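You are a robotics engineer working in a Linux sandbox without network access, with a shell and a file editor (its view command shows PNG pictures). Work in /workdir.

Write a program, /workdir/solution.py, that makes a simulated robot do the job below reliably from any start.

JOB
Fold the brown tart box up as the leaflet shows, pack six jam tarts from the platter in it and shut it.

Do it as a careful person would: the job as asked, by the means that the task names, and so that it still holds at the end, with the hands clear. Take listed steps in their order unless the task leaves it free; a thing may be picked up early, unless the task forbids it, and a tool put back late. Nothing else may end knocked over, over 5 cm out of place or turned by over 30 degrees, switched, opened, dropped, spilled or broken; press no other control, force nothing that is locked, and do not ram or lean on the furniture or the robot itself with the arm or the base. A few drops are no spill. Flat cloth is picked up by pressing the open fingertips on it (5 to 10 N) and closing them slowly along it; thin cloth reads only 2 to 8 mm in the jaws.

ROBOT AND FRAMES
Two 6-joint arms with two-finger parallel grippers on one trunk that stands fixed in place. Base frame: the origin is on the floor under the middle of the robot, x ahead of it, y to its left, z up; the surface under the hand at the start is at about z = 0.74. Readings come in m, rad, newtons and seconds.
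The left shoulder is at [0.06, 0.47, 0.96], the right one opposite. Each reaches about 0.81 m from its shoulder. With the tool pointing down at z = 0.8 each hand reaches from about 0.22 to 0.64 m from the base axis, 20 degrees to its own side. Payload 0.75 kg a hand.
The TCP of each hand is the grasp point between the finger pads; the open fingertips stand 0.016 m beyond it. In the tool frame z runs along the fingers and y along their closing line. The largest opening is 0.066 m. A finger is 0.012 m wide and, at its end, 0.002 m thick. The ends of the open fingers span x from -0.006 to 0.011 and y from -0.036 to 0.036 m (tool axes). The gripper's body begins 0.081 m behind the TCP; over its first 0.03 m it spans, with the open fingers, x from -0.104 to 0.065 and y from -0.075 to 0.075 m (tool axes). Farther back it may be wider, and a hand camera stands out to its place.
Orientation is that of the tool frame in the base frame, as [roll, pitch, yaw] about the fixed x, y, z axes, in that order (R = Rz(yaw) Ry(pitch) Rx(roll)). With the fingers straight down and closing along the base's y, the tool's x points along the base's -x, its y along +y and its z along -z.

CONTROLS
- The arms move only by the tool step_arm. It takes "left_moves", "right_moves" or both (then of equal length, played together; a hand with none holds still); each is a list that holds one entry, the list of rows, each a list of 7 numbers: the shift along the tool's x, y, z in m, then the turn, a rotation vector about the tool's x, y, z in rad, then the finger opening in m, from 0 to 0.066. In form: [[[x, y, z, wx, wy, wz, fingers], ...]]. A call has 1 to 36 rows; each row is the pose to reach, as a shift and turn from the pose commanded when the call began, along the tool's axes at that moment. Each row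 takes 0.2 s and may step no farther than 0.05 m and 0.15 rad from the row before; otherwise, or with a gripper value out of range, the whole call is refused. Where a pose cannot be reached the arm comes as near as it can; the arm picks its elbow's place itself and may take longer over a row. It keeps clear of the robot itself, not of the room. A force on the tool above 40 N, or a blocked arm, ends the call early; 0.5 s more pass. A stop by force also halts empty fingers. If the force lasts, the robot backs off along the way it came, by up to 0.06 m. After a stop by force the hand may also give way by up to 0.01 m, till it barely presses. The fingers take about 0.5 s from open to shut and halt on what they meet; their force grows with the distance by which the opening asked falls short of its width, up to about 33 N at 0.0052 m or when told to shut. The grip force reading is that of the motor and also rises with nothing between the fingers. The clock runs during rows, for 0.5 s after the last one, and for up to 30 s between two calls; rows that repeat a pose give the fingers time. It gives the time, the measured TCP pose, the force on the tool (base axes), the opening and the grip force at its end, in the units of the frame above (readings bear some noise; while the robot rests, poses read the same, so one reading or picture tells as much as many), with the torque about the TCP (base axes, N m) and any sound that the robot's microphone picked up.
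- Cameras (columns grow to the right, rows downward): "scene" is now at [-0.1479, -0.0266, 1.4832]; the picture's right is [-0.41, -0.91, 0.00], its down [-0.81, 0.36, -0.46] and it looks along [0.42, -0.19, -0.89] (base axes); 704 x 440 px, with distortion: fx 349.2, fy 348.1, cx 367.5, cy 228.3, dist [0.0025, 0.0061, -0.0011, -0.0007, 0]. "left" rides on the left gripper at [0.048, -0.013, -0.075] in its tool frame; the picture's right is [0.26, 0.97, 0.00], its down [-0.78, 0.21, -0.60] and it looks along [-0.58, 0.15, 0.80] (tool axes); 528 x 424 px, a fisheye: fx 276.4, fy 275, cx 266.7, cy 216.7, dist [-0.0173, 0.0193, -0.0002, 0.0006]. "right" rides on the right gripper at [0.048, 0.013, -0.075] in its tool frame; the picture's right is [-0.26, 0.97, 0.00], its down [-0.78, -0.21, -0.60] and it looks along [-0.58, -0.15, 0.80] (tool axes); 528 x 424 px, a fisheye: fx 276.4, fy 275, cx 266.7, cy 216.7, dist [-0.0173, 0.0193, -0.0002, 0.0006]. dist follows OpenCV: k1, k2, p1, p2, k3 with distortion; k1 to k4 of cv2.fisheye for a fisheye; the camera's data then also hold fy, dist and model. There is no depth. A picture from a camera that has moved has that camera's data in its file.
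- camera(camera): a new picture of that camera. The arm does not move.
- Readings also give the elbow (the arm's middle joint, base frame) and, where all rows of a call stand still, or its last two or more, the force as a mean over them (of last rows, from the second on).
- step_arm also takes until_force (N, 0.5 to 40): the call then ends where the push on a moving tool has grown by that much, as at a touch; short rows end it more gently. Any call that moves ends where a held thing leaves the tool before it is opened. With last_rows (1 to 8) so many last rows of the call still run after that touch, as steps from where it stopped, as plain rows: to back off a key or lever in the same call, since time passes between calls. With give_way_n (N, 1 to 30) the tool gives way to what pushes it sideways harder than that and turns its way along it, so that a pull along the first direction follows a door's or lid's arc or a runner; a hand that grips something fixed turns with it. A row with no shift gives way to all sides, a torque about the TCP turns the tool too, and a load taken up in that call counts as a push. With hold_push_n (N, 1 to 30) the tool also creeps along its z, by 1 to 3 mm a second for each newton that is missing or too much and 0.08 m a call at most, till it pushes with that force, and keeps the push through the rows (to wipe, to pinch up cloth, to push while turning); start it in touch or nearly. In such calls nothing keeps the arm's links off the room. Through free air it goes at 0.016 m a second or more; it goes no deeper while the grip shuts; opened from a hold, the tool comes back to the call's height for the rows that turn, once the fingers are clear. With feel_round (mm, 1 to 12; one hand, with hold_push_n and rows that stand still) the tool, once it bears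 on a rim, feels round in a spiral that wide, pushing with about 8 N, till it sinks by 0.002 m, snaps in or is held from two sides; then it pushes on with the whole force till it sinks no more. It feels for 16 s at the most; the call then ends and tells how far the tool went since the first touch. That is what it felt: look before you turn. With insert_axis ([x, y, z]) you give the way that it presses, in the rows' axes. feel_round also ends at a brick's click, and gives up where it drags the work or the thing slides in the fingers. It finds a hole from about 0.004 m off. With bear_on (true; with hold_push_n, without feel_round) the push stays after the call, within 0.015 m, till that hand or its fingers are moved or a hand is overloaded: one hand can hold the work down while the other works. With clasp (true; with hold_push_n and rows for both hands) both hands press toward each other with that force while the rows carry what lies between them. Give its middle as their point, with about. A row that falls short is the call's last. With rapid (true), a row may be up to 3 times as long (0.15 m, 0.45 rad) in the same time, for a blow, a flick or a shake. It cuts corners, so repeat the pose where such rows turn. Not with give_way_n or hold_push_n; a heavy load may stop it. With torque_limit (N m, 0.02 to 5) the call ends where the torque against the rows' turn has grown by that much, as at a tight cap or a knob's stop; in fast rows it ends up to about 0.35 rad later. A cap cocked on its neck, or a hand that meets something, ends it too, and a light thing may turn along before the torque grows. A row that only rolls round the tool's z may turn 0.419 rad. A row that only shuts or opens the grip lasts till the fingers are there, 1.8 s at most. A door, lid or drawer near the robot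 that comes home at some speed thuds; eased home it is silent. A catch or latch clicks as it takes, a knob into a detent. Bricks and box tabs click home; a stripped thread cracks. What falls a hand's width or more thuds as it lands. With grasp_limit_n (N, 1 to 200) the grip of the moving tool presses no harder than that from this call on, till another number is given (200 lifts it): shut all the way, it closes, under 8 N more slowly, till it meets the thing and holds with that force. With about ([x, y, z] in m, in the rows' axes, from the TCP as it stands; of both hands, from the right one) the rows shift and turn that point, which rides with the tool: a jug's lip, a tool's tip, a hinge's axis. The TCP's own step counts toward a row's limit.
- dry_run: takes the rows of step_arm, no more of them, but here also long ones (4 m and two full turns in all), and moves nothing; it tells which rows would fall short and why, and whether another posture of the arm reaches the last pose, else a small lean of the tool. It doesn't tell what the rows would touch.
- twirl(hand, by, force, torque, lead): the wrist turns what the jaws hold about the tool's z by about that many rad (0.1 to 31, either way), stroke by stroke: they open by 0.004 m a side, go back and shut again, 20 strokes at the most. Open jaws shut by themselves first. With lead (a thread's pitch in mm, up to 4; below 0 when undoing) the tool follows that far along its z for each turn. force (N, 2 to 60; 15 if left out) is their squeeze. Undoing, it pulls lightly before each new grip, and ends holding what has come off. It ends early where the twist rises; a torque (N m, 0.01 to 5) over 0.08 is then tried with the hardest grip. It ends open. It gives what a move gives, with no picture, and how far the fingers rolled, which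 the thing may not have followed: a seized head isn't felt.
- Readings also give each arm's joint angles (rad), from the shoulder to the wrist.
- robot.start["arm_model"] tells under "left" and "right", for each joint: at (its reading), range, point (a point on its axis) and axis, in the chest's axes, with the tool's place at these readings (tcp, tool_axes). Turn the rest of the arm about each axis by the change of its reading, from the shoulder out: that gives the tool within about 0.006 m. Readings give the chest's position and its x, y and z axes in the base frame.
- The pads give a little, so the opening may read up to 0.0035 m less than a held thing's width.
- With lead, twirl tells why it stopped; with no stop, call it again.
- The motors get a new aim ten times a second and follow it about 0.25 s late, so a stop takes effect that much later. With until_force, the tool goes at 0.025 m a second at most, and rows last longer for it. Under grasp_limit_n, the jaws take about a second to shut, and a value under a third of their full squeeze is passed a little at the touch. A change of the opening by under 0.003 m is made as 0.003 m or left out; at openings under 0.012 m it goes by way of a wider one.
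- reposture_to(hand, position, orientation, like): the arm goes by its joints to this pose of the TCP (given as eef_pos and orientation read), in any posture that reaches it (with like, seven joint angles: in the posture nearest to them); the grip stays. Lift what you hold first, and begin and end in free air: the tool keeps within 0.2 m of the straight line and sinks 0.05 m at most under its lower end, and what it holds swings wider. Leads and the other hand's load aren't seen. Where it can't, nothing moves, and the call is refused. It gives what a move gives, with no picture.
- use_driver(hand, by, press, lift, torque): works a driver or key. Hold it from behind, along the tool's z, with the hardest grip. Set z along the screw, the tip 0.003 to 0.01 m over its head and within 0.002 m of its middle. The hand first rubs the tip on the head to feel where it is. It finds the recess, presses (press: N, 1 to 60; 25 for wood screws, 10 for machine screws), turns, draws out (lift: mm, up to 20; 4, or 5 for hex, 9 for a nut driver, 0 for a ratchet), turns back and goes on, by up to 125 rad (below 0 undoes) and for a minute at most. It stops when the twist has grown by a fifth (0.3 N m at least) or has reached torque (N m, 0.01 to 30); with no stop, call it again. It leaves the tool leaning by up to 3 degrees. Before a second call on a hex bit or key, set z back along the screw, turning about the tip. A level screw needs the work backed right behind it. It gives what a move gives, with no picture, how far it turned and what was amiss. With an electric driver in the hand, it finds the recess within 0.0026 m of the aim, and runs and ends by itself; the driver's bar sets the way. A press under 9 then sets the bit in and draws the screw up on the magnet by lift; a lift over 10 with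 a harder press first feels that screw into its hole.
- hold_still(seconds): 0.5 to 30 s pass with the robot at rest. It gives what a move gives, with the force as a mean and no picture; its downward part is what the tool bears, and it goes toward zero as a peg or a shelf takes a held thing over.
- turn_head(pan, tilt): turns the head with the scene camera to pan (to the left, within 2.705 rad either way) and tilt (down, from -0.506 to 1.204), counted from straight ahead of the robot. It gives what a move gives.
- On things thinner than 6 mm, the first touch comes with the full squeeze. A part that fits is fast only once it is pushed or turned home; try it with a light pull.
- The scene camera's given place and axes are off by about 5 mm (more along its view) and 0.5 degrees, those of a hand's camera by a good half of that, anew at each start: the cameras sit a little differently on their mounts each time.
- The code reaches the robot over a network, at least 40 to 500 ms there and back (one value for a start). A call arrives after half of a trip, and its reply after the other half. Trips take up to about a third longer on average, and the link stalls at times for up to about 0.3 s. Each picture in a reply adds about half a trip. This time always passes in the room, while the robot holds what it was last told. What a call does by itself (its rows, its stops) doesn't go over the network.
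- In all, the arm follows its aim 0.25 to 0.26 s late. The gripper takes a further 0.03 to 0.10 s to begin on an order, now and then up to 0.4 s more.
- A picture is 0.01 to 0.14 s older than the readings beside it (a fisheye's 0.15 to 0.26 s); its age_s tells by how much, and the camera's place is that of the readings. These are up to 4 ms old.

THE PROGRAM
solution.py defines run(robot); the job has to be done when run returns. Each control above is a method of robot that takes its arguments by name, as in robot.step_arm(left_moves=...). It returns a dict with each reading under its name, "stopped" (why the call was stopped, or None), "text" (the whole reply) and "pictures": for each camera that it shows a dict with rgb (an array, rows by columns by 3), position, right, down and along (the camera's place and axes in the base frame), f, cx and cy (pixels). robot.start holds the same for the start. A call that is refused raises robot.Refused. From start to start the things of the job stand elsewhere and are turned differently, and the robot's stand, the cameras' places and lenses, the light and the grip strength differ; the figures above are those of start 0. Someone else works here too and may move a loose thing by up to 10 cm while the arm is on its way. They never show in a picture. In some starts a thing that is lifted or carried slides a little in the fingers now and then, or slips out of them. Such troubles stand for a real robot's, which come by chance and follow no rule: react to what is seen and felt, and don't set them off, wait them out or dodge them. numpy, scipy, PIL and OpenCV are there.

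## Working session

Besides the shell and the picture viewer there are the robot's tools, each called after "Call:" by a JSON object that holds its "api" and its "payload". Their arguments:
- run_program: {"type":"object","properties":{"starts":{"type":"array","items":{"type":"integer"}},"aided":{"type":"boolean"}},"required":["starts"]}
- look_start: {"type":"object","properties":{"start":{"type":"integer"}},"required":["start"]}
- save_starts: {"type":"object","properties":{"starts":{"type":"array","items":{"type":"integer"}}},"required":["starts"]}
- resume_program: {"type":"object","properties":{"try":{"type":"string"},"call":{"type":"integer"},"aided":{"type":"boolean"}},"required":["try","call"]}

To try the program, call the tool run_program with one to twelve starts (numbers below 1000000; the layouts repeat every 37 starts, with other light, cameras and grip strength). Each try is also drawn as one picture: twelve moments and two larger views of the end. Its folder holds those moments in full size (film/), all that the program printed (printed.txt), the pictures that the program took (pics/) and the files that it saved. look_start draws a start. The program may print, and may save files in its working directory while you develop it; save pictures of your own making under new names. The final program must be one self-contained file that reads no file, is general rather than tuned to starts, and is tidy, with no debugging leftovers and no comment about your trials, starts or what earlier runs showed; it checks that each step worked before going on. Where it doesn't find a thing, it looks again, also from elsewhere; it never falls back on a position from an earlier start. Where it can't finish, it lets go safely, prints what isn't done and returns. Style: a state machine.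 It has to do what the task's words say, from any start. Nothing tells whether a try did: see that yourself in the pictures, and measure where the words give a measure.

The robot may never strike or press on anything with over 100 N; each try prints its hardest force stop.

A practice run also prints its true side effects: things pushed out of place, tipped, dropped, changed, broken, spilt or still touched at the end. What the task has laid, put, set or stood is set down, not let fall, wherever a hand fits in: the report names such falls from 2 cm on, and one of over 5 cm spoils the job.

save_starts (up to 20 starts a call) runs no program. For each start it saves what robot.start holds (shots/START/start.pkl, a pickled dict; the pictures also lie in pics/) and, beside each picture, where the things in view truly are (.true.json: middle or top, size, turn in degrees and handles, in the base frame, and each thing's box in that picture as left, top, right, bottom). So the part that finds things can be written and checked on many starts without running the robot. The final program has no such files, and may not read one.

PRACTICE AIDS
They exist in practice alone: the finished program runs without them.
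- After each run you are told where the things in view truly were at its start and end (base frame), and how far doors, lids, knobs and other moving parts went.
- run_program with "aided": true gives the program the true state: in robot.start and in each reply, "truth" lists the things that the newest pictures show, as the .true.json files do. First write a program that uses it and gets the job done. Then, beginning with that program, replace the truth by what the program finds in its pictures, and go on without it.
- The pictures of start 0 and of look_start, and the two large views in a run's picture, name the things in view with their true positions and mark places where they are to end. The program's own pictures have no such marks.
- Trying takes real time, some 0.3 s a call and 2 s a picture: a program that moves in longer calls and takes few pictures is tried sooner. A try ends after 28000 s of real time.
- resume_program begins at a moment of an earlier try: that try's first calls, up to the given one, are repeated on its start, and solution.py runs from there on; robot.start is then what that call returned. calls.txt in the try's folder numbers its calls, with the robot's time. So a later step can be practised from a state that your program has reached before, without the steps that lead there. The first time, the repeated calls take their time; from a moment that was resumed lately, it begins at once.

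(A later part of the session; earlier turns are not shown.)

View /tmp/m.png

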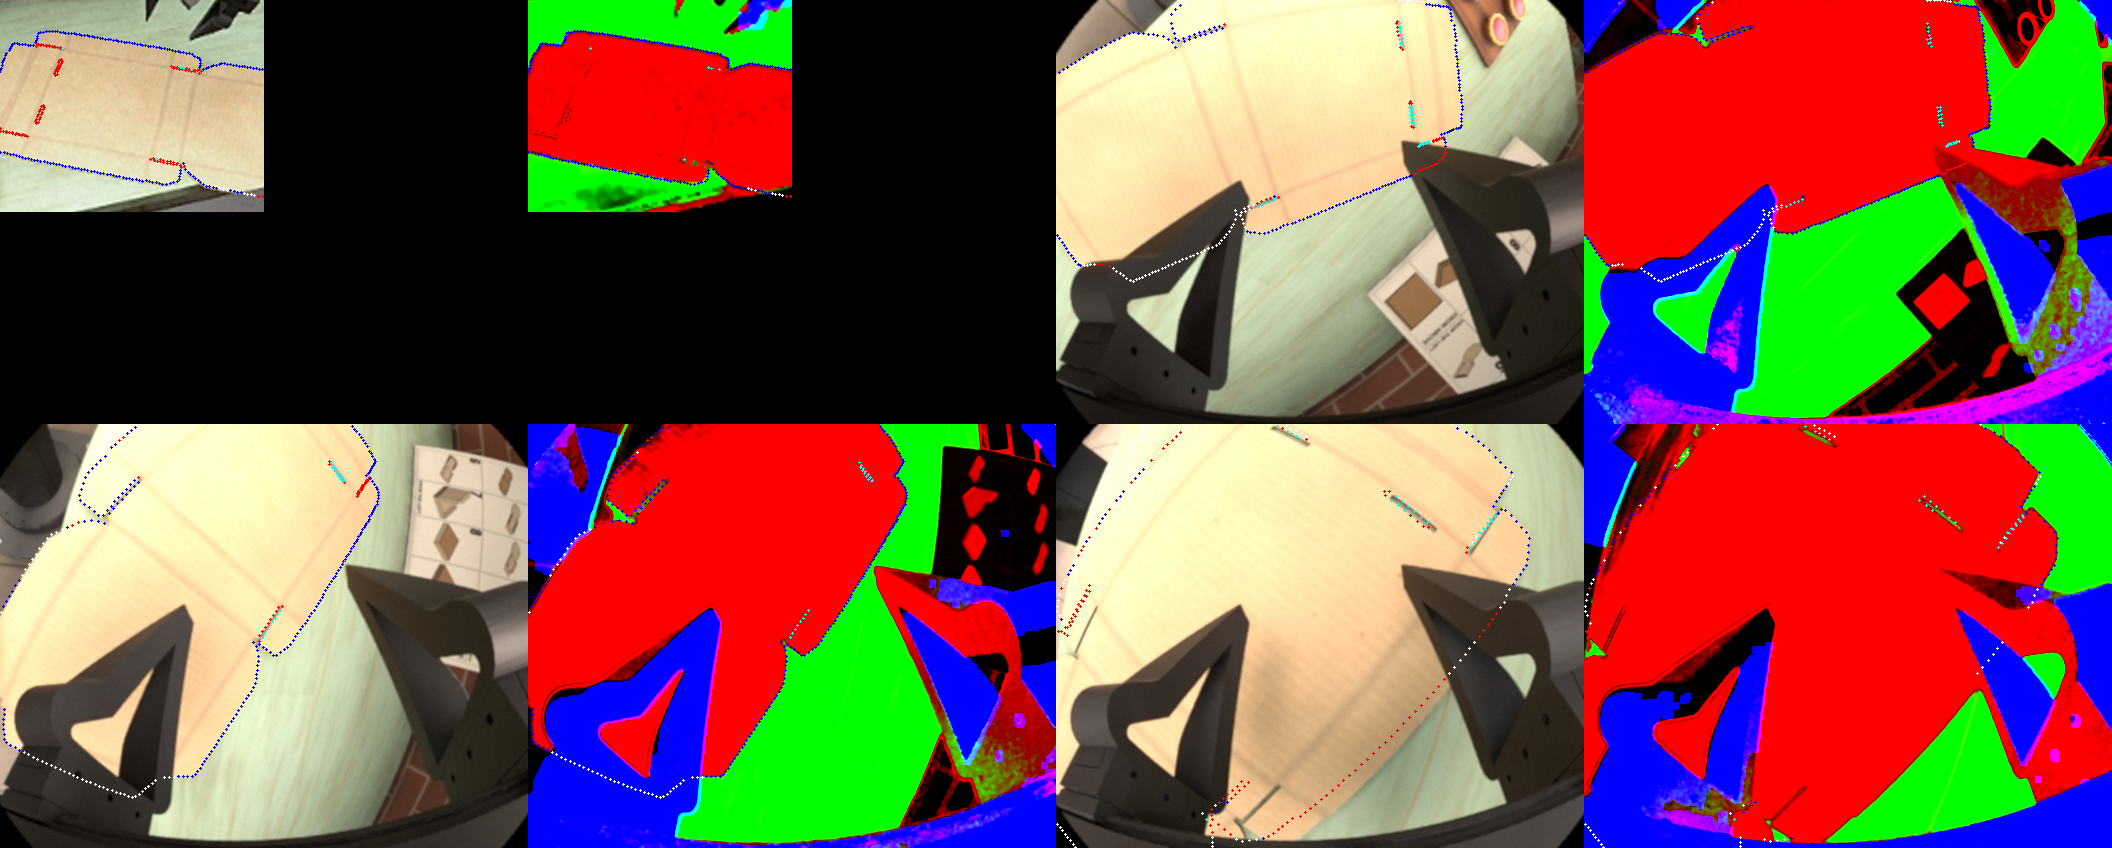

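```bash
cd /workdir && wc -l src/*.py && ls runs | tail -20 && cat src/c_pictures.py
```

```text
   122 src/a_geometry.py
   131 src/b_box.py
   115 src/c_pictures.py
    88 src/d_things.py
   340 src/e_estimate.py
   222 src/f_motion.py
   114 src/g_room.py
   246 src/h_holds.py
   180 src/i_scene.py
   248 src/j_placing.py
   280 src/k_tray.py
   191 src/l_front.py
   195 src/m_lid.py
   181 src/n_tarts.py
   301 src/o_machine.py
  2954 total
151_start2
151_start20
151_start21
151_start22
151_start33
151_start5
151_start6
151_start8
152_start0
152_start17
152_start23
152_start24
152_start25
152_start26
152_start28
152_start29
152_start31
152_start32
152_start33
152_start5
# ---------------------------------------------------------------- pictures

def ramp(value, zero, one):
    return np.clip((value - zero) / (one - zero), 0, 1).astype(np.float32)


def read_map(layer, pixels):
    """A layer's values at pixels; zero outside the picture."""
    flat = np.clip(pixels.reshape(-1, 2), -9, 9999).astype(np.float32)
    flat = np.pad(flat, ((0, -len(flat) % 512 + 512), (0, 0))).reshape(-1, 512, 2)
    values = cv2.remap(layer, flat, None, cv2.INTER_LINEAR)
    return values.ravel()[:pixels.size // 2].reshape(pixels.shape[:-1])


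def morph(layer, operation, size):
    return cv2.morphologyEx(layer.astype(np.float32), operation, np.ones((size, size), np.uint8))


class Picture:
    """One picture with its lens, and maps of what its colours stand for."""

    def __init__(self, camera, data, joints=None, tool=None):
        self.camera, self.joints = camera, joints
        self.focal = np.array([data["f"], data["fy"]])
        self.centre = np.array([data["cx"], data["cy"]])
        self.dist = np.asarray(data["dist"], float)
        self.fisheye = data["model"] == "fisheye"
        self.eye = np.asarray(data["position"], float)
        u, _, vt = np.linalg.svd(np.column_stack([data["right"], data["down"], data["along"]]))
        self.axes = u @ vt
        if tool is None:
            self.mount = (self.eye, self.axes)
        else:
            self.mount = (tool[1].T @ (self.eye - tool[0]), tool[1].T @ self.axes)
        smooth = cv2.GaussianBlur(np.asarray(data["rgb"], np.float32), (0, 0), 0.7) + 6
        self.light = np.log(smooth[..., :2].mean(2))
        self.chroma = np.log(smooth[..., [0, 2]] / smooth[..., 1:2])
        self.glare = ramp(smooth[..., 0] / np.percentile(smooth[..., 0], 99.5), 0.96, 0.985)
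        self.inside = np.ones(self.light.shape, np.float32)

    def sort_colours(self, palette):
        """`warm` runs from the table's colour (0) to the card's (1); `blue` runs across that.

        Where red is at the top of its range, the card looks paler than it is."""
        table, card = palette
        step = card - table
        self.warm = ((self.chroma - table) @ step / (step @ step)).astype(np.float32)
        self.warm += self.glare * ramp(self.warm, 0, 0.15) * np.maximum(1 - self.warm, 0)
        self.blue = ((self.chroma - table) @ [-step[1], step[0]] / (step @ step)).astype(np.float32)
        warm, blue = cv2.medianBlur(self.warm, 3), cv2.medianBlur(self.blue, 3)
        self.shade = self.light - np.percentile(self.light, 85)
        robot = (self.shade < -1.9) | ((self.shade < -0.7) & (warm < 0.62) & (blue > 0.3))
        self.clear = 1 - morph(morph(robot, cv2.MORPH_OPEN, 4), cv2.MORPH_DILATE, 4)
        self.card = ramp(self.warm, 0.1, 0.9) * ramp(blue, 0.45, 0.2) * ramp(warm, 1.75, 1.45)
        self.table = ramp(warm, 0.55, 0.3) * ramp(abs(blue), 0.4, 0.22)

    def project(self, points):
        c = (np.asarray(points, float) - self.eye) @ self.axes
        d = self.dist
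        if self.fisheye:
            r = np.hypot(c[..., 0], c[..., 1]) + 1e-12
            angle = np.minimum(np.arctan2(r, c[..., 2]), 1.6)
            a2 = angle ** 2
            xy = c[..., :2] * (angle * (1 + a2 * (d[0] + a2 * (d[1] + a2 * (d[2] + a2 * d[3])))) / r)[..., None]
        else:
            x, y = np.moveaxis(np.clip(c[..., :2] / np.maximum(c[..., 2:], 1e-3), -2, 2), -1, 0)
            r2 = x * x + y * y
            k = 1 + r2 * (d[0] + r2 * (d[1] + r2 * d[4]))
            xy = np.stack([x * k + 2 * d[2] * x * y + d[3] * (r2 + 2 * x * x),
                           y * k + d[2] * (r2 + 2 * y * y) + 2 * d[3] * x * y], -1)
        return xy * self.focal + self.centre

    def rays(self, pixels):
        if not len(pixels):
            return np.zeros((0, 3))
        matrix = np.array([[self.focal[0], 0, self.centre[0]], [0, self.focal[1], self.centre[1]], [0, 0, 1]])
        undistort = cv2.fisheye.undistortPoints if self.fisheye else cv2.undistortPoints
        flat = undistort(np.asarray(pixels, float).reshape(-1, 1, 2), matrix, self.dist).reshape(-1, 2)
        return unit(np.c_[flat, np.ones(len(flat))] @ self.axes.T)

    def colours_at(self, points, glare=1.0):
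        """The chroma at those of some points that are in the picture, not dark, and have no more than some glare."""
        pixels = self.project(points).reshape(-1, 2)
        pixels = pixels[(read_map(self.light, pixels) > np.percentile(self.light, 85) - 0.6)
                        & (read_map(self.glare, pixels) < glare + 0.01)]
        return np.column_stack([read_map(np.ascontiguousarray(self.chroma[..., k]), pixels) for k in (0, 1)])


class Plan:
    """A grid of points on a level plane, for maps of a picture as seen from straight above."""

    def __init__(self, low, high, step, z):
        self.step = step
        xs, ys = (np.arange(a, b, step) for a, b in zip(low, high))
        self.points = np.stack([*np.meshgrid(xs, ys, indexing="ij"), np.full((len(xs), len(ys)), z)], -1)

    def view(self, picture, layer):
        return read_map(layer, picture.project(self.points))

    def match(self, evidence, outlines, yaws, border=0.02):
        """Where a flat shape has most evidence inside and least around it: score, place and turn."""
        size = int((max(np.linalg.norm(outline, axis=1).max() for outline in outlines) + border) / self.step) + 2
        best = (-np.inf, None, None)
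        for yaw in yaws:
            shape = np.zeros((2 * size + 1, 2 * size + 1), np.uint8)
            for outline in outlines:
                corners = (outline @ rot_z(yaw)[:2, :2].T / self.step + size)[:, ::-1]
                cv2.fillPoly(shape, [np.round(corners * 8).astype(np.int32)], 1, shift=3)
            around = morph(shape, cv2.MORPH_DILATE, 2 * int(border / self.step) + 1) - shape
            pattern = (shape / shape.sum() - around / around.sum()).astype(np.float32) / 2
            score = cv2.filter2D(evidence.astype(np.float32), -1, pattern, borderType=cv2.BORDER_CONSTANT)
            index = np.unravel_index(score.argmax(), score.shape)
            if score[index] > best[0]:
                best = (float(score[index]), self.points[index][:2], yaw)
        return best
```

```bash
cd /workdir && cat src/j_placing.py
```

```text
# ---------------------------------------------------------------- putting the box where the hands reach it

def apart(a, b):
    """How far two places of the box are from each other, a turn counted at the distance of its corners."""
    return np.linalg.norm((np.asarray(a) - b) * [1, 1, 0.2], axis=-1)


def gap_to(thing, frame, angles):
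    return thing.distance(box_points(panel_poses(frame, angles))).min() if thing else np.inf


def room_for_box(scene):
    """A function that tells how far the box would be from the things at a place; below 0 if off the bench."""
    flat, things = box_points(panel_poses(BASE, scene.angles)) - BASE[0], scene.things

    def room(place, nearest=0.0):
        outline = table_frame(place)[0] + flat @ rot_z(place[2]).T
        on_bench = (outline.min(0)[:2] > scene.bench_from).all() and outline[:, 0].min() > nearest
        return min(thing.distance(outline).min() for thing in things) if on_bench else -1

    return room


def suits(scene, reaches, spare=0.0):
    """Whether some work can be done where the box stands."""
    return all(reach.posture(scene.frame, scene.obstacles, spare=spare) for reach in reaches)


def standing_sides(scene):
    return [s for s in SIDES if scene.angles[SIDES[s] + " side"] > 55]


class Stage:
    """Pieces of work that share a place of the box, and the place where the arms do them best, if there is one."""

    def __init__(self, reaches, place=None, leeway=1.0, lid_rises=False):
        self.reaches, self.leeway = reaches, leeway
        self.nearest = (SHOULDER_PLATE.centre + SHOULDER_PLATE.half)[0] * lid_rises
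        self.place = place and np.array([place[0], place[1], place[2] * DEG])

    def choose(self, scene, reaches, thorough=False):
        """The nearest place to the best one that the box can be brought to and that suits some work."""
        start, room, obstacles, reaches = scene.estimate.place, room_for_box(scene), scene.obstacles, list(reaches)
        best = start.copy() if self.place is None else self.place.copy()
        on_the_way = min(room(start), 0.008) - 0.002
        for spare, grid in ((0.012, 0.015), (0.004, 0.015), (0.002, 0.006))[:2 + thorough]:
            turns = np.arange(-0.72, 0.72, 6 * grid) if standing_sides(scene) else [start[2] - best[2]]
            shifts = np.arange(-0.15, 0.151, grid), np.arange(-0.15, 0.151, 0.015)
            places = best + list(itertools.product(*shifts, turns))
            places = places[np.argsort(apart(places, best))]
            for place in places[apart(places, best) < apart(places[0], best) + 0.15]:
                if room(place, self.nearest) < 0.003 + 1.25 * spare:
                    continue
                failed = next((r for r in reaches if not r.posture(table_frame(place), obstacles, spare=spare)), None)
                if failed:
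                    reaches.sort(key=lambda reach: reach is not failed)
                elif all(room(start + (place - start) * t) > on_the_way for t in (0.2, 0.4, 0.6, 0.8)):
                    return place
        return None

    def take_up(self, scene, whole):
        """Brings the box to the best place for the whole stage, pushing things a little aside if it has to."""
        target = self.choose(scene, whole)
        best = scene.frame if self.place is None else table_frame(self.place)
        for name in PUSHES:
            if target is None and name not in scene.pushed and gap_to(getattr(scene, name), best, scene.angles) < 0.06:
                push_aside(scene, name)
                target = self.choose(scene, whole)
        scene.stage, scene.cramped = self, target is None
        if target is not None and (apart(scene.estimate.place, target) > self.leeway or not suits(scene, whole, 0.004)):
            move_box(scene, target)

    def make_room(self, scene, *needed):
        """Sees to it that the box stands where the next piece of work can be done, and if it can be the rest."""
        whole, needed = self.reaches + list(needed), needed or self.reaches
        if scene.stage is not self:
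            self.take_up(scene, whole)
        for attempt in range(3):
            gap = min(gap_to(thing, scene.frame, scene.angles) for thing in scene.things)
            if suits(scene, needed) and (attempt or gap > 0.009):
                return
            target = None if scene.cramped else self.choose(scene, whole)
            scene.cramped = target is None
            target = self.choose(scene, needed, thorough=True) if scene.cramped else target
            if target is None or apart(target, scene.estimate.place) < 0.005 and suits(scene, needed):
                break
            move_box(scene, target)
        if not suits(scene, needed):
            raise Trouble("there is no room to work on the box")


def sliding(hold, start, target):
    """The holds that take the box from one place to another."""
    shift = np.r_[target[:2] - start[:2], 0] @ rot_z(start[2]) / MM
    turn = wrap(target[2] - start[2]) / DEG
    count = int(max(np.linalg.norm(shift) / 15, abs(turn) / 3.5)) + 2
    return [hold.swung(np.zeros(3), EZ, turn * t).moved(shift * t) for t in np.linspace(0, 1, count)]


def sliding_reach(scene, holds, start, target):
    """The reach of the first of some holds by which the right hand can slide the box, or None."""
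    reaches = [Reach("right", [first.drawn_back(60), first, last, last.drawn_back(60)])
               for first, *_, last in (sliding(hold, start, target) for hold in holds)]
    return next((reach for spare in (0.01, 0.002) for reach in reaches
                 if reach.posture(table_frame(start), scene.obstacles, spare=spare)), None)


def wall_holds(scene):
    return [side_hold(s, min(scene.angles[SIDES[s] + " side"] + bent, 92), y, lean, 20).opened(26 + bent)
            for bent in (0, 10, 20) for s in standing_sides(scene)
            for y, lean in ((-10, 0), (-30, -18), (10, 18), (-35, -35), (45, 0))]


FLOOR_HOLDS = [Hold((0, y, 3.5), -EZ, closing, 60) for y in (0, -50) for closing in (EX, EY)]


def slide_box(scene, target, by_wall):
    """Slides the box with the right hand: by a side wall, or under the fingertips, which can't turn it."""
    start = scene.estimate.place
    target = target if by_wall else np.r_[target[:2], start[2]]
    reach = sliding_reach(scene, wall_holds(scene) if by_wall else FLOOR_HOLDS, start, target)
    if reach is None:
        raise Trouble("the box can't be reached to move it")
    work, hold = Work(scene, reach), reach.holds[1]
    work.approach(reach.holds[0])
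    start, cargo = scene.estimate.place, [scene.in_box_frame(spot) * MM for spot in scene.tarts if scene.holds(spot)]
    scene.tarts = [spot for spot in scene.tarts if not scene.holds(spot)]
    if by_wall:
        way = sliding(hold.but(width=3, grip=0), start, target)
        work.arrive(hold)
        work.take_card(way[0])
        scene.estimate.put_box(target, 6 * MM)
        work.carry(way)
        work.let_go(hold.width, 60)
    else:
        way = sliding(hold, start, np.r_[target[:2], start[2]])
        push = 7 * unit(way[-1].middle - way[0].middle) - 23 * EZ
        work.arrive(hold.drawn_back(5))
        scene.estimate.put_box(target, 10 * MM)
        work.do([hold.but(push=12 * -EZ)] + [hold.but(push=push) for hold in way[:1] + way + way[-1:]], rest=0)
        work.lift_off(100)
    scene.look("right")
    scene.tarts += [scene.frame[0] + scene.frame[1] @ spot for spot in cargo]


def move_box(scene, target):
    """Brings the box to a place; where a side wall can't be held all the way, it is turned nearer to the robot."""
    scene.park("left")
    start, walls, room = scene.estimate.place, wall_holds(scene), room_for_box(scene)
    if sliding_reach(scene, walls, start, target):
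        return slide_box(scene, target, by_wall=True)
    if walls and abs(wrap(target[2] - start[2])) > 3 * DEG:
        for shift in itertools.product(-np.arange(0, 0.13, 0.02), (0, 0.02, -0.02), [0]):
            spot, turned = start + shift, np.r_[(start + shift)[:2], target[2]]
            if min(room(spot), room(turned)) > min(room(start), 0.008) - 0.002 \
                    and sliding_reach(scene, walls, spot, turned):
                if np.any(shift):
                    slide_box(scene, spot, by_wall=False)
                slide_box(scene, turned, by_wall=True)
                break
    if apart(np.r_[target[:2], scene.estimate.place[2]], scene.estimate.place) > 0.003:
        slide_box(scene, target, by_wall=False)


def platter_pushes(platter):
    """The way to push the platter, and holds for shut fingers on its edge, in line with its middle."""
    edge = platter.centre - BASE[0] - min(platter.half[:2] / (abs(platter.axes[1, :2]) + 1e-6)) * EY
    away = unit((platter.centre - shoulder("right")) * (1, 1, 0))
    return EY, [Hold(edge / MM + (0, -4, 5), sind(lean) * away - cosd(lean) * EZ, EY, 0) for lean in (10, 20, 30)]


def leaflet_pushes(leaflet):
    """The way to push the leaflet, and holds for shut fingers low on its face, toward its left end."""
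    face, back = leaflet.centre - BASE[0] + leaflet.axes @ (-0.049, 0.07, -0.07), unit(leaflet.axes[:, 0] * (1, 1, 0))
    return back, [Hold(face / MM, sind(lean) * back - cosd(lean) * EZ, cross(EZ, back), 0) for lean in (48, 40, 32)]


PUSHES = {"leaflet": leaflet_pushes, "platter": platter_pushes}
ASIDE = 40      # how far a thing is pushed to make room, which leaves it about in its place


def push_aside(scene, name):
    """Pushes the platter or the leaflet in short strokes, and sees after each how far it has gone."""
    def stroke(depth):
        return [touch.moved(shift * way + rise * EZ) for shift, rise in ((-22, 70), (-22, 0), (depth, 0),
                                                                          (depth - 12, 0), (depth - 22, 70))]

    scene.park(*HANDS)
    scene.see_things(scene.rig.picture("scene"))
    start, (way, touches) = getattr(scene, name).centre, PUSHES[name](getattr(scene, name))
    blocks = [block for block in box_blocks(scene.estimate.poses()) if block.centre[2] > TABLE_Z + 4 * MM]
    blocks += [SHOULDER_PLATE] + [scene.leaflet] * bool(name == "platter" and scene.leaflet)
    scene.pushed.add(name)
    for touch in touches:
        reach = Reach("right", stroke(ASIDE + 20))
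        if reach.posture(BASE, blocks, spare=0.003):
            break
    else:
        return
    depth = gone = 0
    for total in ASIDE * np.array([0.5, 0.85, 1]):
        depth = min(depth + total - gone, ASIDE + 20)
        above, before, *push, lifted = stroke(depth)
        work = Work(scene, reach, BASE, blocks)
        work.approach(above, look=False)
        work.arrive(before)
        getattr(scene, name).centre = start + total * MM * way
        work.do(push, step=0.006)
        work.do([lifted])
        scene.park("right")
        scene.see_things(scene.rig.picture("scene"))
        gone = np.clip(np.linalg.norm(getattr(scene, name).centre - start) / MM, total - 14, ASIDE)
    scene.look(spread=10 * MM)


# ---------------------------------------------------------------- learning the arms' errors

# Views of the box: the hand camera's place, what it looks at, and its turn.
VIEWS = {"right": (((-100, 80, 200), (0, 60, 0), 35), ((80, 0, 170), (0, 40, 0), -35),
                   ((-50, -250, 200), (0, -200, 0), 75), ((0, -190, 130), (0, -90, 0), 0)),
         "left": (((0, 280, 240), (0, 80, 0), 0), ((-60, 220, 200), (0, 100, 0), 40),
                  ((-70, 270, 170), (0, 100, 0), -30), ((-110, 210, 130), (-20, 110, 0), 90))}


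def view_hold(hand, eye, target, turn):
    """The hold from which a hand's camera has a target just beyond the fingertips."""
    sight = tool_axes(np.array([-0.2, 0.15 * SIDE[hand], 0.9]), EY)
    axes = tool_axes(np.subtract(target, eye), rot_z(turn * DEG) @ EY) @ sight.T
    return Hold(eye + axes @ (-44, 13 * SIDE[hand], 91), axes[:, 2], axes[:, 1], 66)


def calibrate(scene, hand, views):
    """Looks at the box from several postures, which tells how the arm and its camera are off."""
    used = 0
    for view in views:
        reach = Reach(hand, [view_hold(hand, *view)], ways=(1,))
        if not reach.posture(scene.frame, scene.obstacles, gap=0.025):
            continue
        Work(scene, reach).approach(reach.holds[0], look=False)
        pictures = [scene.rig.picture("scene"), scene.rig.picture(hand)]
        scene.estimate.fit_fingers(pictures[1], scene.rig.arms[hand].width)
        fit = Fit(scene.estimate, pictures)
        if fit.agreement()[1] > 0.7:
            used += 1
        else:
            fit.undo()
            scene.look()
    return used
```

```bash
cd /workdir && cat lg.sh && N=70 W=200 ./lg.sh "152_start33" "== roll_front" | tail -75; grep -n "==\|Trouble\|trouble" runs/152_start33/log.txt | head -60
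```

```text
#!/bin/bash
# lg.sh RUNGLOB [from-pattern] : compact log
for d in runs/$1; do echo "#### $d"; awk -v p="${2:-.}" '$0~p{f=1} f' $d/log.txt | sed -E 's/ +/ /g; s/\[ /[/g; s/\. / /g; s/\.\]/]/g; s/ miss//' | cut -c1-${W:-200} | grep -v "${X:-@@@}" | head -${N:-200}; done
#### runs/152_start33
1:   0    0.0 == survey
4:   6    8.6 == learn_right_arm
14:  23   36.2 == raise_sides
26:  39   65.3 == raise_sides
48:  61  101.3 == raise_sides
60:  76  125.2 == raise_sides
73:  91  149.8 == raise_sides
94: 104  177.0 == raise_sides
173: 244  453.9 == raise_sides
189: 269  497.1 == raise_sides
205: 291  534.5 == raise_sides
221: 316  575.5 == raise_sides
235: 339  613.2 == raise_sides
243: 352  636.8 == raise_sides
258: 376  677.6 == raise_sides
259: 376  677.6 == fold_ears
275: 395  720.6 == fold_ears
283: 406  740.9 == fold_ears
290: 418  764.7 == fold_ears
304: 443  805.4 == fold_ears
305: 443  805.4 == learn_left_arm
311: 454  824.0 == square_back_ears
322: 473  858.2 == square_back_ears
343: 505  924.7 == square_back_ears
345: 507  933.7 == break_creases
366: 542  997.7 == break_creases
383: 568 1042.8 == break_creases
391: 578 1066.5 == break_creases
392: 578 1066.5 == close_front
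395: 582 1085.4 == break_creases
396: 582 1085.4 == close_front
399: 585 1099.7 == break_creases
400: 585 1099.7 == close_front
403: 588 1113.4 == break_creases
404: 588 1113.4 == close_front
407: 591 1127.0 == break_creases
408: 591 1127.0 == close_front
411: 594 1140.8 == break_creases
412: 594 1140.8 == close_front
415: 597 1153.9 == break_creases
416: 597 1153.9 == close_front
419: 600 1167.0 == break_creases
420: 600 1167.0 == close_front
423: 603 1180.7 == break_creases
424: 603 1180.7 == close_front
427: 606 1192.8 == break_creases
428: 606 1192.8 == close_front
```

```bash
cd /workdir && cat src/l_front.py src/o_machine.py
```

```text
# ---------------------------------------------------------------- the double front wall

# The left hand rolls the curled flap up and over with one fingertip, pushes the near side wall in with the other,
# and then turns about the first until it stands astride the wall.  A row holds the front, top and inner folds,
# the fingertip's radius on the inner wall and its x, the hand's lean outward and sideways, its twist, the opening,
# the push on the inner wall and the push across the box.
ROLL = np.array([(15, 1, 57, 17.5, -66, 37, 10, 2, 66, 0, 0),
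                 (19, 3, 75, 17.5, -66, 33, 16, 6, 66, 2.3, 0),
                 (32, 5, 84, 17.5, -66, 26, 26, 13, 66, 4, 0),
                 (60, 6, 87, 18, -65, 16, 34, 18, 66, 4.5, 0),
                 (61, 6, 87, 18, -62, 16, 36, 18, 42, 4.5, 1.2),
                 (90, 6, 88, 20, -62, 16, 34, 18, 42, 5, 1.2),
                 (90, 9, 105, 22, -62, 17, 28, 20, 41, 7, 1.2),
                 (90, 9, 107, 23, -62, 18, 24, 15, 62, 7, 0),
                 (90, 9, 107, 23, -62, 22, 18, -30, 66, 7, 0),
                 (90, 9, 107, 23, -62, 26, 14, -90, 66, 7, 0),
                 (90, 9, 110, 23, -62, 27, 14, -90, 34, 7, 0)])
# Then it closes on the wall: the top and inner folds, the radius, the leans, the outer pad's gap and the push.
TUCK = np.array([(9, 110, 25, 27, 14, 4, 7), (15, 130, 26, 22, 15, 1, 8), (30, 135, 26, 13, 18, 0, 8),
                 (57, 123, 26, 5, 21, 1, 7), (57, 123, 22, 4, 21, 1, 10)])


def on_inner_wall(front, top, inner, radius):
    """The y and z of a point on the inner wall's outer face."""
    total = front + top + inner
    return ((FRONT_Y, 1.5) + 43 * heading(front) + 6.8 * heading(front + top) + radius * heading(total)
            + 1.5 * heading(total - 90))


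def roll_hold(front, top, inner, radius, x, out, side, twist, width, push, across, lead=0):
    total = front + top + inner
    along, closing = -unit([-np.tan(side * DEG), np.tan(out * DEG), 1]), rot_z(twist * DEG) @ EX
    normal = np.r_[0, heading(total - 90)]
    tip = np.r_[x, on_inner_wall(front, top, inner, radius)]
    tip += (lead + 5 * abs(tool_axes(along, closing)[:, 0] @ normal)) * normal
    return Hold(tip, along, closing, width, 1, push=np.r_[across, push * heading(min(total + 78, 262))])


def tuck_hold(top, inner, radius, out, side, gap, push):
    (y, z), (along, closing) = on_inner_wall(90, top, inner, radius), leaning(out, side)
    return Hold((-62, y, z), along, -closing, (FRONT_Y + 1.5 + gap - y) / cosd(out), 1, push=-push * EZ)


def astride(width, x=-50, z=9, gap=0, out=7, side=23, **options):
    """The left fingers astride the front wall, with the outer pad's end at a gap from it."""
    along, closing = leaning(out, side)
    return Hold((x, FRONT_Y + 1.5 + gap, z), along, -closing, width, -1, **options)


def ridge_hold(z, push=0):
    """Both right fingertips side by side on the front wall's top."""
    return Hold((48, FRONT_Y - 4.7, z), -unit([np.tan(6 * DEG), np.tan(2 * DEG), 1]), rot_z(122 * DEG) @ EY, 12,
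                push=push)


def far_side_reach(y, lean):
    first = side_hold(1, 78, y, lean, 13).opened(26)
    return Reach("right", [first.drawn_back(55), first, side_hold(1, 91, y, lean, 13)])


FAR_SIDE = Choice(far_side_reach, ((-35, -18), (-45, -25), (-30, -35)))


def front_reaches():
    """The right hand on the far side wall, the left one on the front flap, the right one on the ridge."""
    first = roll_hold(*ROLL[0], lead=12)
    return [FAR_SIDE,
            Reach("left", [first.drawn_back(55), first] + [roll_hold(*row) for row in ROLL[2:]]
                  + [tuck_hold(*TUCK[-1]), astride(38, gap=6), astride(30, gap=6).drawn_back(70)]),
            Reach("right", [ridge_hold(100), ridge_hold(45)])]


def through(rows, hold, count=5):
    return [hold(*row) for a, b in zip(rows, rows[1:]) for row in [*blend(a, b, count), b]]


def roll_rows(angles):
    """The rows of the roll, begun from the folds as they stand."""
    rows = ROLL.copy()
    rows[0, :3] = [angles[fold] for fold in ("front", "top", "inner")]
    rows[1:, :3] = np.maximum(rows[1:, :3], rows[0, :3] + (2, 0, 8))
    for lean in (5, 6, 7):
        rows[:3, lean] = np.interp(rows[:3, :3].sum(1), ROLL[:4, :3].sum(1), ROLL[:4, lean])
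    return rows


def roll_front_wall(scene):
    """Raises the front wall over the ears and folds its inner wall down; returns the left hand, which clamps both."""
    grip, reach = FAR_SIDE.pick(scene)

    def far_side_hold(angle):
        return side_hold(1, angle, *grip, 13, push=36)

    scene.park("left")
    right, side = Work(scene, reach), max(scene.angles["far side"] + 4, 75)
    first = far_side_hold(min(side, scene.angles["far side"] + 8))
    right.approach(first.opened(26).drawn_back(55))
    right.arrive(first.opened(26))
    right.take_card(first)
    right.do([far_side_hold(side)] * 2, rest=2)

    left = Work(scene, front_reaches()[1])
    left.approach(roll_hold(*roll_rows(scene.angles)[0], lead=12).drawn_back(55))
    rows = roll_rows(scene.angles)
    left.arrive(roll_hold(*rows[0], lead=12))
    scene.expect({"front": (50, 15), "top": (15, 15), "inner": (70, 18), "near side": (scene.angles["near side"], 6),
                  **{ear_name(s, 1): (scene.angles[ear_name(s, 1)] + 4, 6) for s in SIDES}})
    left.do(through(rows[:4], roll_hold, 4))
    right.frame = left.frame
    right.do([far_side_hold(a) for a in steps(side, 91, 5)])
    lag = 0.0       # how much farther in the hand is sent, so that its fingertip stays well on the inner wall
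    for part, count in ((rows[3:6], 4), (rows[5:7], 4), (rows[6:9], 5), (rows[8:], 5)):
        holds = through(part, roll_hold, count)
        left.do([hold.moved(-lag * EY) for hold in holds])
        miss = left.fingertip() - holds[-1].middle
        if miss[2] < -8:
            raise Slip("the left hand slid off the inner wall")
        lag = np.clip(lag + miss[1] + 2, 0, 7)
    left.do(through(TUCK[:4], tuck_hold), 12)
    last = tuck_hold(*TUCK[-1])
    left.do([last.but(grip=19)] * 2 + [last.but(grip=0)] * 5)
    for _ in range(5):
        if left.width > 10.5:
            left.do([last.but(grip=0)] * 5)
    if not 7 < left.width < 17:
        raise Trouble("the inner wall didn't fold down against the front wall")
    right.do([far_side_hold(90)], rest=0)
    right.let_go(26, 55)
    scene.expect({"front": (90, 1), "top": (55, 3), "inner": (123, 3), "far side": (88, 2), "near side": (87, 2),
                  "far front ear": (90, 1), "near front ear": (90, 1)})
    return left


class RidgePress:
    """The right hand pressing on the front wall's narrow top, steered so that it stays there."""

    def __init__(self, scene):
        self.work, self.offset = Work(scene, front_reaches()[2]), np.zeros(3)
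        self.work.approach(ridge_hold(100), look=False)

    def land(self):
        self.work.look(5 * MM)
        self.work.arrive(ridge_hold(57))
        self.offset[:] = 0
        self.press(12, 22, 30)

    def press(self, *pushes):
        for push in pushes:
            hold = ridge_hold(47.5, push)
            self.work.do([hold.moved(self.offset)] * 2)
            tip = self.work.fingertip()
            if tip[2] < 42:
                self.work.do([hold.but(push=0).moved(-8 * EY), ridge_hold(100)], rest=2)
                raise Slip("the right hand slid off the front wall")
            self.offset[:2] = np.clip(self.offset[:2] - 0.8 * (tip - hold.middle)[:2], -5, 5)

    def lift(self):
        self.work.do([ridge_hold(47.5, 16).moved(self.offset), ridge_hold(52), ridge_hold(100)], rest=2)


def latch_front_wall(scene, left):
    """Works the tabs down into their slots; True once they have clicked home.

    While the right hand presses, each squeeze of the left brings the tabs over the slots and each easing lets
    them sink."""
    ridge, firm = RidgePress(scene), astride(9.8, out=3, grip=0)
    scene.rig.heard = ""
    for landing in range(3):
        try:
            ridge.land()
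            left.frame = scene.frame
            if landing == 0:
                width = left.width + 6
                left.do([astride(width, -62, 24, out=4, side=21)] * 3)
                left.do([astride(width, x, z, 1, 3, push=-5 * EZ) for x, z in ((-56, 16), (-50, 9))], rest=2)
            for pushes in ((37, 44), (44,), (48,), (52,), (52,)):
                if "click" not in scene.rig.heard:
                    left.do([firm] * 6)
                    ridge.press(*pushes)
                    left.do([astride(12, out=3)] * 4)
            if "click" in scene.rig.heard:
                left.do([astride(30, gap=8)] * 3)
                ridge.press(48, 54)
                ridge.lift()
                left.do([astride(30, gap=8).drawn_back(70)], rest=2)
                return True
            left.do([firm] * 6)
            ridge.lift()
        except Slip:
            left.do([left.last.but(grip=0)] * 4)
    return False
# ---------------------------------------------------------------- the job, as a state machine
# Each state looks at how far the job has got, does one piece of work and names the state that comes next.

CORNERS = ((-1, -1), (1, -1), (-1, 1), (1, 1))          # a side wall, and the end from which it is raised
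ONE_SIDE = {corner: Stage(side_reaches(*corner)) for corner in CORNERS}
OTHER_SIDE = {corner: Stage(side_reaches(*corner) + EAR_REACHES, (0.425, -0.21, -6), 0.06) for corner in CORNERS}
EARS = Stage(EAR_REACHES, (0.425, -0.21, -6), 0.08)
TIPPING = Stage([PIN_CREASE, FRONT_CREASE], (0.425, -0.21, -2), 0.08)
CURL = Stage([curl_reach()], (0.425, -0.275, -3), 0.025)
FRONT = Stage(front_reaches() + [back_crease_reach()], (0.41, -0.19, -10), 0.012, lid_rises=True)
LID = Stage(LID_REACHES, (0.405, -0.155, 0), 0.025, lid_rises=True)
PACK = Stage(pack_reaches(), (0.385, -0.14, -3), 0.035, lid_rises=True)


def survey(scene):
    """Finds the flat blank, the platter and the leaflet."""
    for hand in HANDS:
        scene.rig.reposture(hand, PARK[hand])
    blank = (0, None, None)
    for gaze in GAZES:
        scene.rig.turn_head(gaze)
        picture = scene.rig.picture("scene")
        scene.see_things(picture)
        blank = max(blank, find_blank(picture), key=lambda found: found[0])
        if blank[0] > 0.55 and scene.platter:
            scene.rig.turn_head(GAZES[0])
            scene.estimate.put_box((*blank[1], blank[2]), 12 * MM)
            scene.look()
            scene.bench_from = np.minimum(scene.bench_from, box_points(scene.estimate.poses()).min(0)[:2] - 0.035)
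            return learn_right_arm
    raise Trouble("the blank or the platter can't be found")


def low_sides(scene):
    """The side walls that have yet to be raised; less will do once an ear that is folded in hinders the work."""
    return [s for s in SIDES if scene.angles[SIDES[s] + " side"]
            < (48 if max(scene.angles[ear_name(s, end)] for end in (1, -1)) > 40 else 66)]


def next_corner(scene):
    """The corner at which work on a side wall has been begun, or else the one that is best to reach; its stage."""
    def way(corner):
        place = stages[corner].choose(scene, ONE_SIDE[corner].reaches)
        folded = scene.angles[ear_name(*corner)] > 40
        return 1.0 if place is None else apart(place, scene.estimate.place) + 0.2 * (corner[1] > 0) + 0.5 * folded

    low = low_sides(scene)
    stages = {corner: (OTHER_SIDE if len(low) == 1 else ONE_SIDE)[corner] for corner in CORNERS if corner[0] in low}
    corner = next((corner for corner in stages if stages[corner] is scene.stage), None) or min(stages, key=way)
    return corner, stages[corner]


def learn_right_arm(scene):
    """Looks at the blank with the right hand's camera: from wherever it reaches, then from close by."""
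    way = scene.in_box_frame(shoulder("right")) * (1, 1, 0)
    views = [((0, -60, 0) + unit(way) * max(np.linalg.norm(way) - 440, back) + height * EZ, (0, -60, 0), turn)
             for back, height, turn in ((20, 290, 0), (90, 220, 40), (130, 250, -30))]
    used = calibrate(scene, "right", views)
    if used:
        scene.park("right")
        scene.see_things(scene.rig.picture("scene"))
        next_corner(scene)[1].make_room(scene)
    if used + calibrate(scene, "right", VIEWS["right"]) < 4:
        raise Trouble("the right hand's camera doesn't show the blank")
    return raise_sides


def raise_sides(scene):
    if not low_sides(scene):
        return fold_ears
    (s, end), stage = next_corner(scene)
    side, ear = scene.angles[SIDES[s] + " side"], scene.angles[ear_name(s, end)]
    if side < 29:
        kind = "wall" if side >= 9 else "lever" if ear >= 11 else "ear"
        stage.make_room(scene, pinch_reach(s, end, kind))
        pinch_up(scene, s, end, kind)
    else:
        stage.make_room(scene, crease_reach(s, end))
        crease_side(scene, s, end)
    return raise_sides


def fold_ears(scene):
    if any(scene.angles[SIDES[s] + " side"] < 58 for s in low_sides(scene)):
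        return raise_sides
    for s, end in ((-1, -1), (-1, 1), (1, 1), (1, -1)):
        if scene.angles[ear_name(s, end)] < 54:
            EARS.make_room(scene, sweep_reach(s, end))
            sweep_ear(scene, s, end)
            return fold_ears
    return learn_left_arm


def learn_left_arm(scene):
    scene.park("right")
    scene.see_things(scene.rig.picture("scene"))
    EARS.make_room(scene, PIN_FRONT)
    scene.park("right")
    if calibrate(scene, "left", VIEWS["left"]) < 2:
        raise Trouble("the left hand's camera doesn't show the box")
    return square_back_ears


def square_back_ears(scene):
    for s in SIDES:
        ear = scene.angles[ear_name(s, -1)]
        if ear < 84:
            EARS.make_room(scene, squeeze_reach(s), PIN_FRONT)
            hold_box_down(scene, PIN_FRONT.pick(scene)[1])
            squeeze_ear(scene, s, 165 if ear < 76 else 170)
            return square_back_ears
    scene.park("left")
    return break_creases


def break_creases(scene):
    angles = scene.angles
    if min(angles[ear_name(s, 1)] for s in SIDES) < 45:
        return fold_ears
    if angles["inner"] < 40 and angles["front"] < 13:
        TIPPING.make_room(scene)
        break_front_crease(scene)
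    elif angles["inner"] < 40:
        CURL.make_room(scene)
        curl_inner_wall(scene)
    elif angles["back"] < 15:
        FRONT.make_room(scene, back_crease_reach())
        break_back_crease(scene)
    else:
        return close_front
    return break_creases


def close_front(scene):
    FRONT.make_room(scene, *front_reaches())
    scene.clamp = roll_front_wall(scene)
    return latch_front


def latch_front(scene):
    if not latch_front_wall(scene, scene.clamp):
        raise Trouble("the front wall's tabs didn't click home")
    scene.expect({"front": (89, 12), "top": (85, 2), "inner": (94, 2), "far side": (89, 5), "near side": (89, 5)})
    scene.look("right", 4 * MM)
    return check_front


def review_front(scene):
    """Sees how the front wall stands after the hands have had to let go of it."""
    scene.park(*HANDS)
    scene.expect({"front": (66, 14), "top": (45, 20), "inner": (85, 14), "far side": (78, 7), "near side": (78, 7),
                  "far front ear": (75, 8), "near front ear": (75, 8)})
    scene.look()
    return check_front


def check_front(scene):
    """With the hands off it, the front wall stays upright only if its tabs are in their slots."""
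    if scene.angles["front"] < 80:
        return break_creases
    square = dict.fromkeys(("front", "far side", "near side", "far front ear", "near front ear"), (89.2, 0.5))
    scene.expect({**square, "top": (85, 2), "inner": (94, 2)})
    return fold_lid


def fold_lid(scene):
    angles = scene.angles
    raised = angles["back"] + angles["lid"] > 12
    flat = [s for s in SIDES if angles[SIDES[s] + " wing"] < 42]
    slanted = [s for s in SIDES if angles[SIDES[s] + " wing"] < 86]
    if not slanted and angles["flap"] > 40 and raised:
        return pack_tarts
    loose_flap = {"flap": (-12, 8)} if angles["flap"] < 20 else {}
    if flat and raised:
        holds, results = wing_twist(flat[0]), {SIDES[flat[0]] + " wing": (56, 12), "back": (angles["back"], 4),
                                               "lid": (-3, 3), **loose_flap}
    elif angles["flap"] <= 40 and raised:
        holds, results = flap_fold, {"flap": (51, 10), "back": (16, 6), "lid": (-2, 3)}
    elif slanted and not flat and angles["flap"] > 40:
        s = slanted[0]
        LID.make_room(scene, brace_reach(), hem_reach(s))
        hold_box_down(scene, brace_reach())
        hem_wing(scene, s, (171 if s > 0 else 175) + 4 * (angles[SIDES[s] + " wing"] > 75))
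        return fold_lid
    else:
        holds, results = lid_lift, {"back": (21, 7), "lid": (-2, 3), "far wing": (angles["far wing"], 3)}
    reach = held_reach(holds(angles))
    LID.make_room(scene, brace_reach(), reach)
    hold_box_down(scene, brace_reach())
    fold_by_grip(scene, holds, results)
    return fold_lid


def count_tarts(scene):
    find_all_tarts(scene)
    if len(scene.tarts) < 6:
        raise Trouble("not all six tarts can be found")
    return shut_lid if all(packed(scene, spot) for spot in scene.tarts) else place_tart


def pack_tarts(scene):
    scene.let_box_go()
    PACK.make_room(scene, *shut_reaches())
    return count_tarts


def place_tart(scene):
    if all(packed(scene, spot) for spot in scene.tarts):
        return count_tarts
    move_tart(scene, next_move(scene))
    return place_tart


def shut_lid(scene):
    PACK.make_room(scene, *shut_reaches(), brace_reach(CLEAR_OF_FLAP))
    hold_box_down(scene, brace_reach(CLEAR_OF_FLAP))
    left, right = swing_lid_over(scene)
    if not tuck_flap(left):
        raise Trouble("the flap doesn't go in")
    press_lid_home(left)
    right.do([backstop(15), backstop(15).drawn_back(100)], rest=2)
    return check_lid


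def check_lid(scene):
    """With the hands clear, sees whether the lid stays shut; if not, which step has to be done again."""
    scene.park(*HANDS)
    if lid_stands_open(scene):
        if scene.angles["lid"] > 10:
            scene.expect({"back": (49, 8), "lid": (49, 8), "flap": (40, 18)})
        scene.look(spread=10 * MM)
        square = all(scene.angles[SIDES[s] + " wing"] > 86 for s in SIDES)
        return count_tarts if square and scene.angles["flap"] > 35 else fold_lid
    scene.expect({"back": (88, 2), "lid": (87, 6), "flap": (90, 3)})
    scene.look(spread=8 * MM)
    work = Work(scene, lid_press_reach())
    work.approach(work.last)
    if scene.angles["back"] + scene.angles["lid"] > 174:
        scene.park("left")
        return None
    press_lid_again(work)
    return check_lid


# For each state: what isn't done if it fails, how often it may run, and the state to go on with after trouble.
STATES_OF_JOB = {
    survey: ("the things are not found", 2, survey),
    learn_right_arm: ("the box is not folded", 3, learn_right_arm),
    raise_sides: ("the side walls are not up", 26, raise_sides),
    fold_ears: ("the ears are not folded in", 14, fold_ears),
    learn_left_arm: ("the box is only partly folded", 5, learn_left_arm),
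    square_back_ears: ("the back ears are not square", 10, square_back_ears),
    break_creases: ("the front wall is not up", 22, break_creases),
    close_front: ("the front wall is not latched", 9, break_creases),
    latch_front: ("the front wall is not latched", 4, review_front),
    review_front: ("the front wall may not be latched", 6, review_front),
    check_front: ("the front wall may not be latched", 5, review_front),
    fold_lid: ("the lid's wings and flap are not folded", 18, fold_lid),
    pack_tarts: ("the tarts are not packed", 3, pack_tarts),
    count_tarts: ("the tarts are not all packed", 12, count_tarts),
    place_tart: ("the tarts are not all packed", 34, count_tarts),
    shut_lid: ("the lid is not shut", 4, check_lid),
    check_lid: ("the lid may not be quite shut", 7, check_lid),
}


class Job:
    def __init__(self, robot):
        self.scene, self.state = Scene(robot), survey
        self.runs = dict.fromkeys(STATES_OF_JOB, 0)

    def step(self):
        """Runs the present state; after trouble the hands let go and the box is looked at afresh."""
        undone, most, fallback = STATES_OF_JOB[self.state]
        self.runs[self.state] += 1
        if self.runs[self.state] > most:
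            print(f"Giving up: {undone}, and nothing after that is done.")
            self.state = None
            return self.attempt(self.scene.withdraw, lambda: self.scene.park(*HANDS))
        try:
            self.state = self.state(self.scene)
        except (Trouble, self.scene.rig.robot.Refused) as trouble:
            print(f"Trying again, as {trouble}.")
            self.state = fallback
            self.attempt(self.scene.withdraw)
            if fallback is not survey:
                self.scene.estimate.doubt_folds()
                self.attempt(lambda: self.scene.look(spread=10 * MM))

    def attempt(self, *actions):
        for action in actions:
            try:
                action()
            except (Trouble, self.scene.rig.robot.Refused) as trouble:
                print(f"Going on, though {trouble}.")


def run(robot):
    job = Job(robot)
    while job.state:
        job.step()
```

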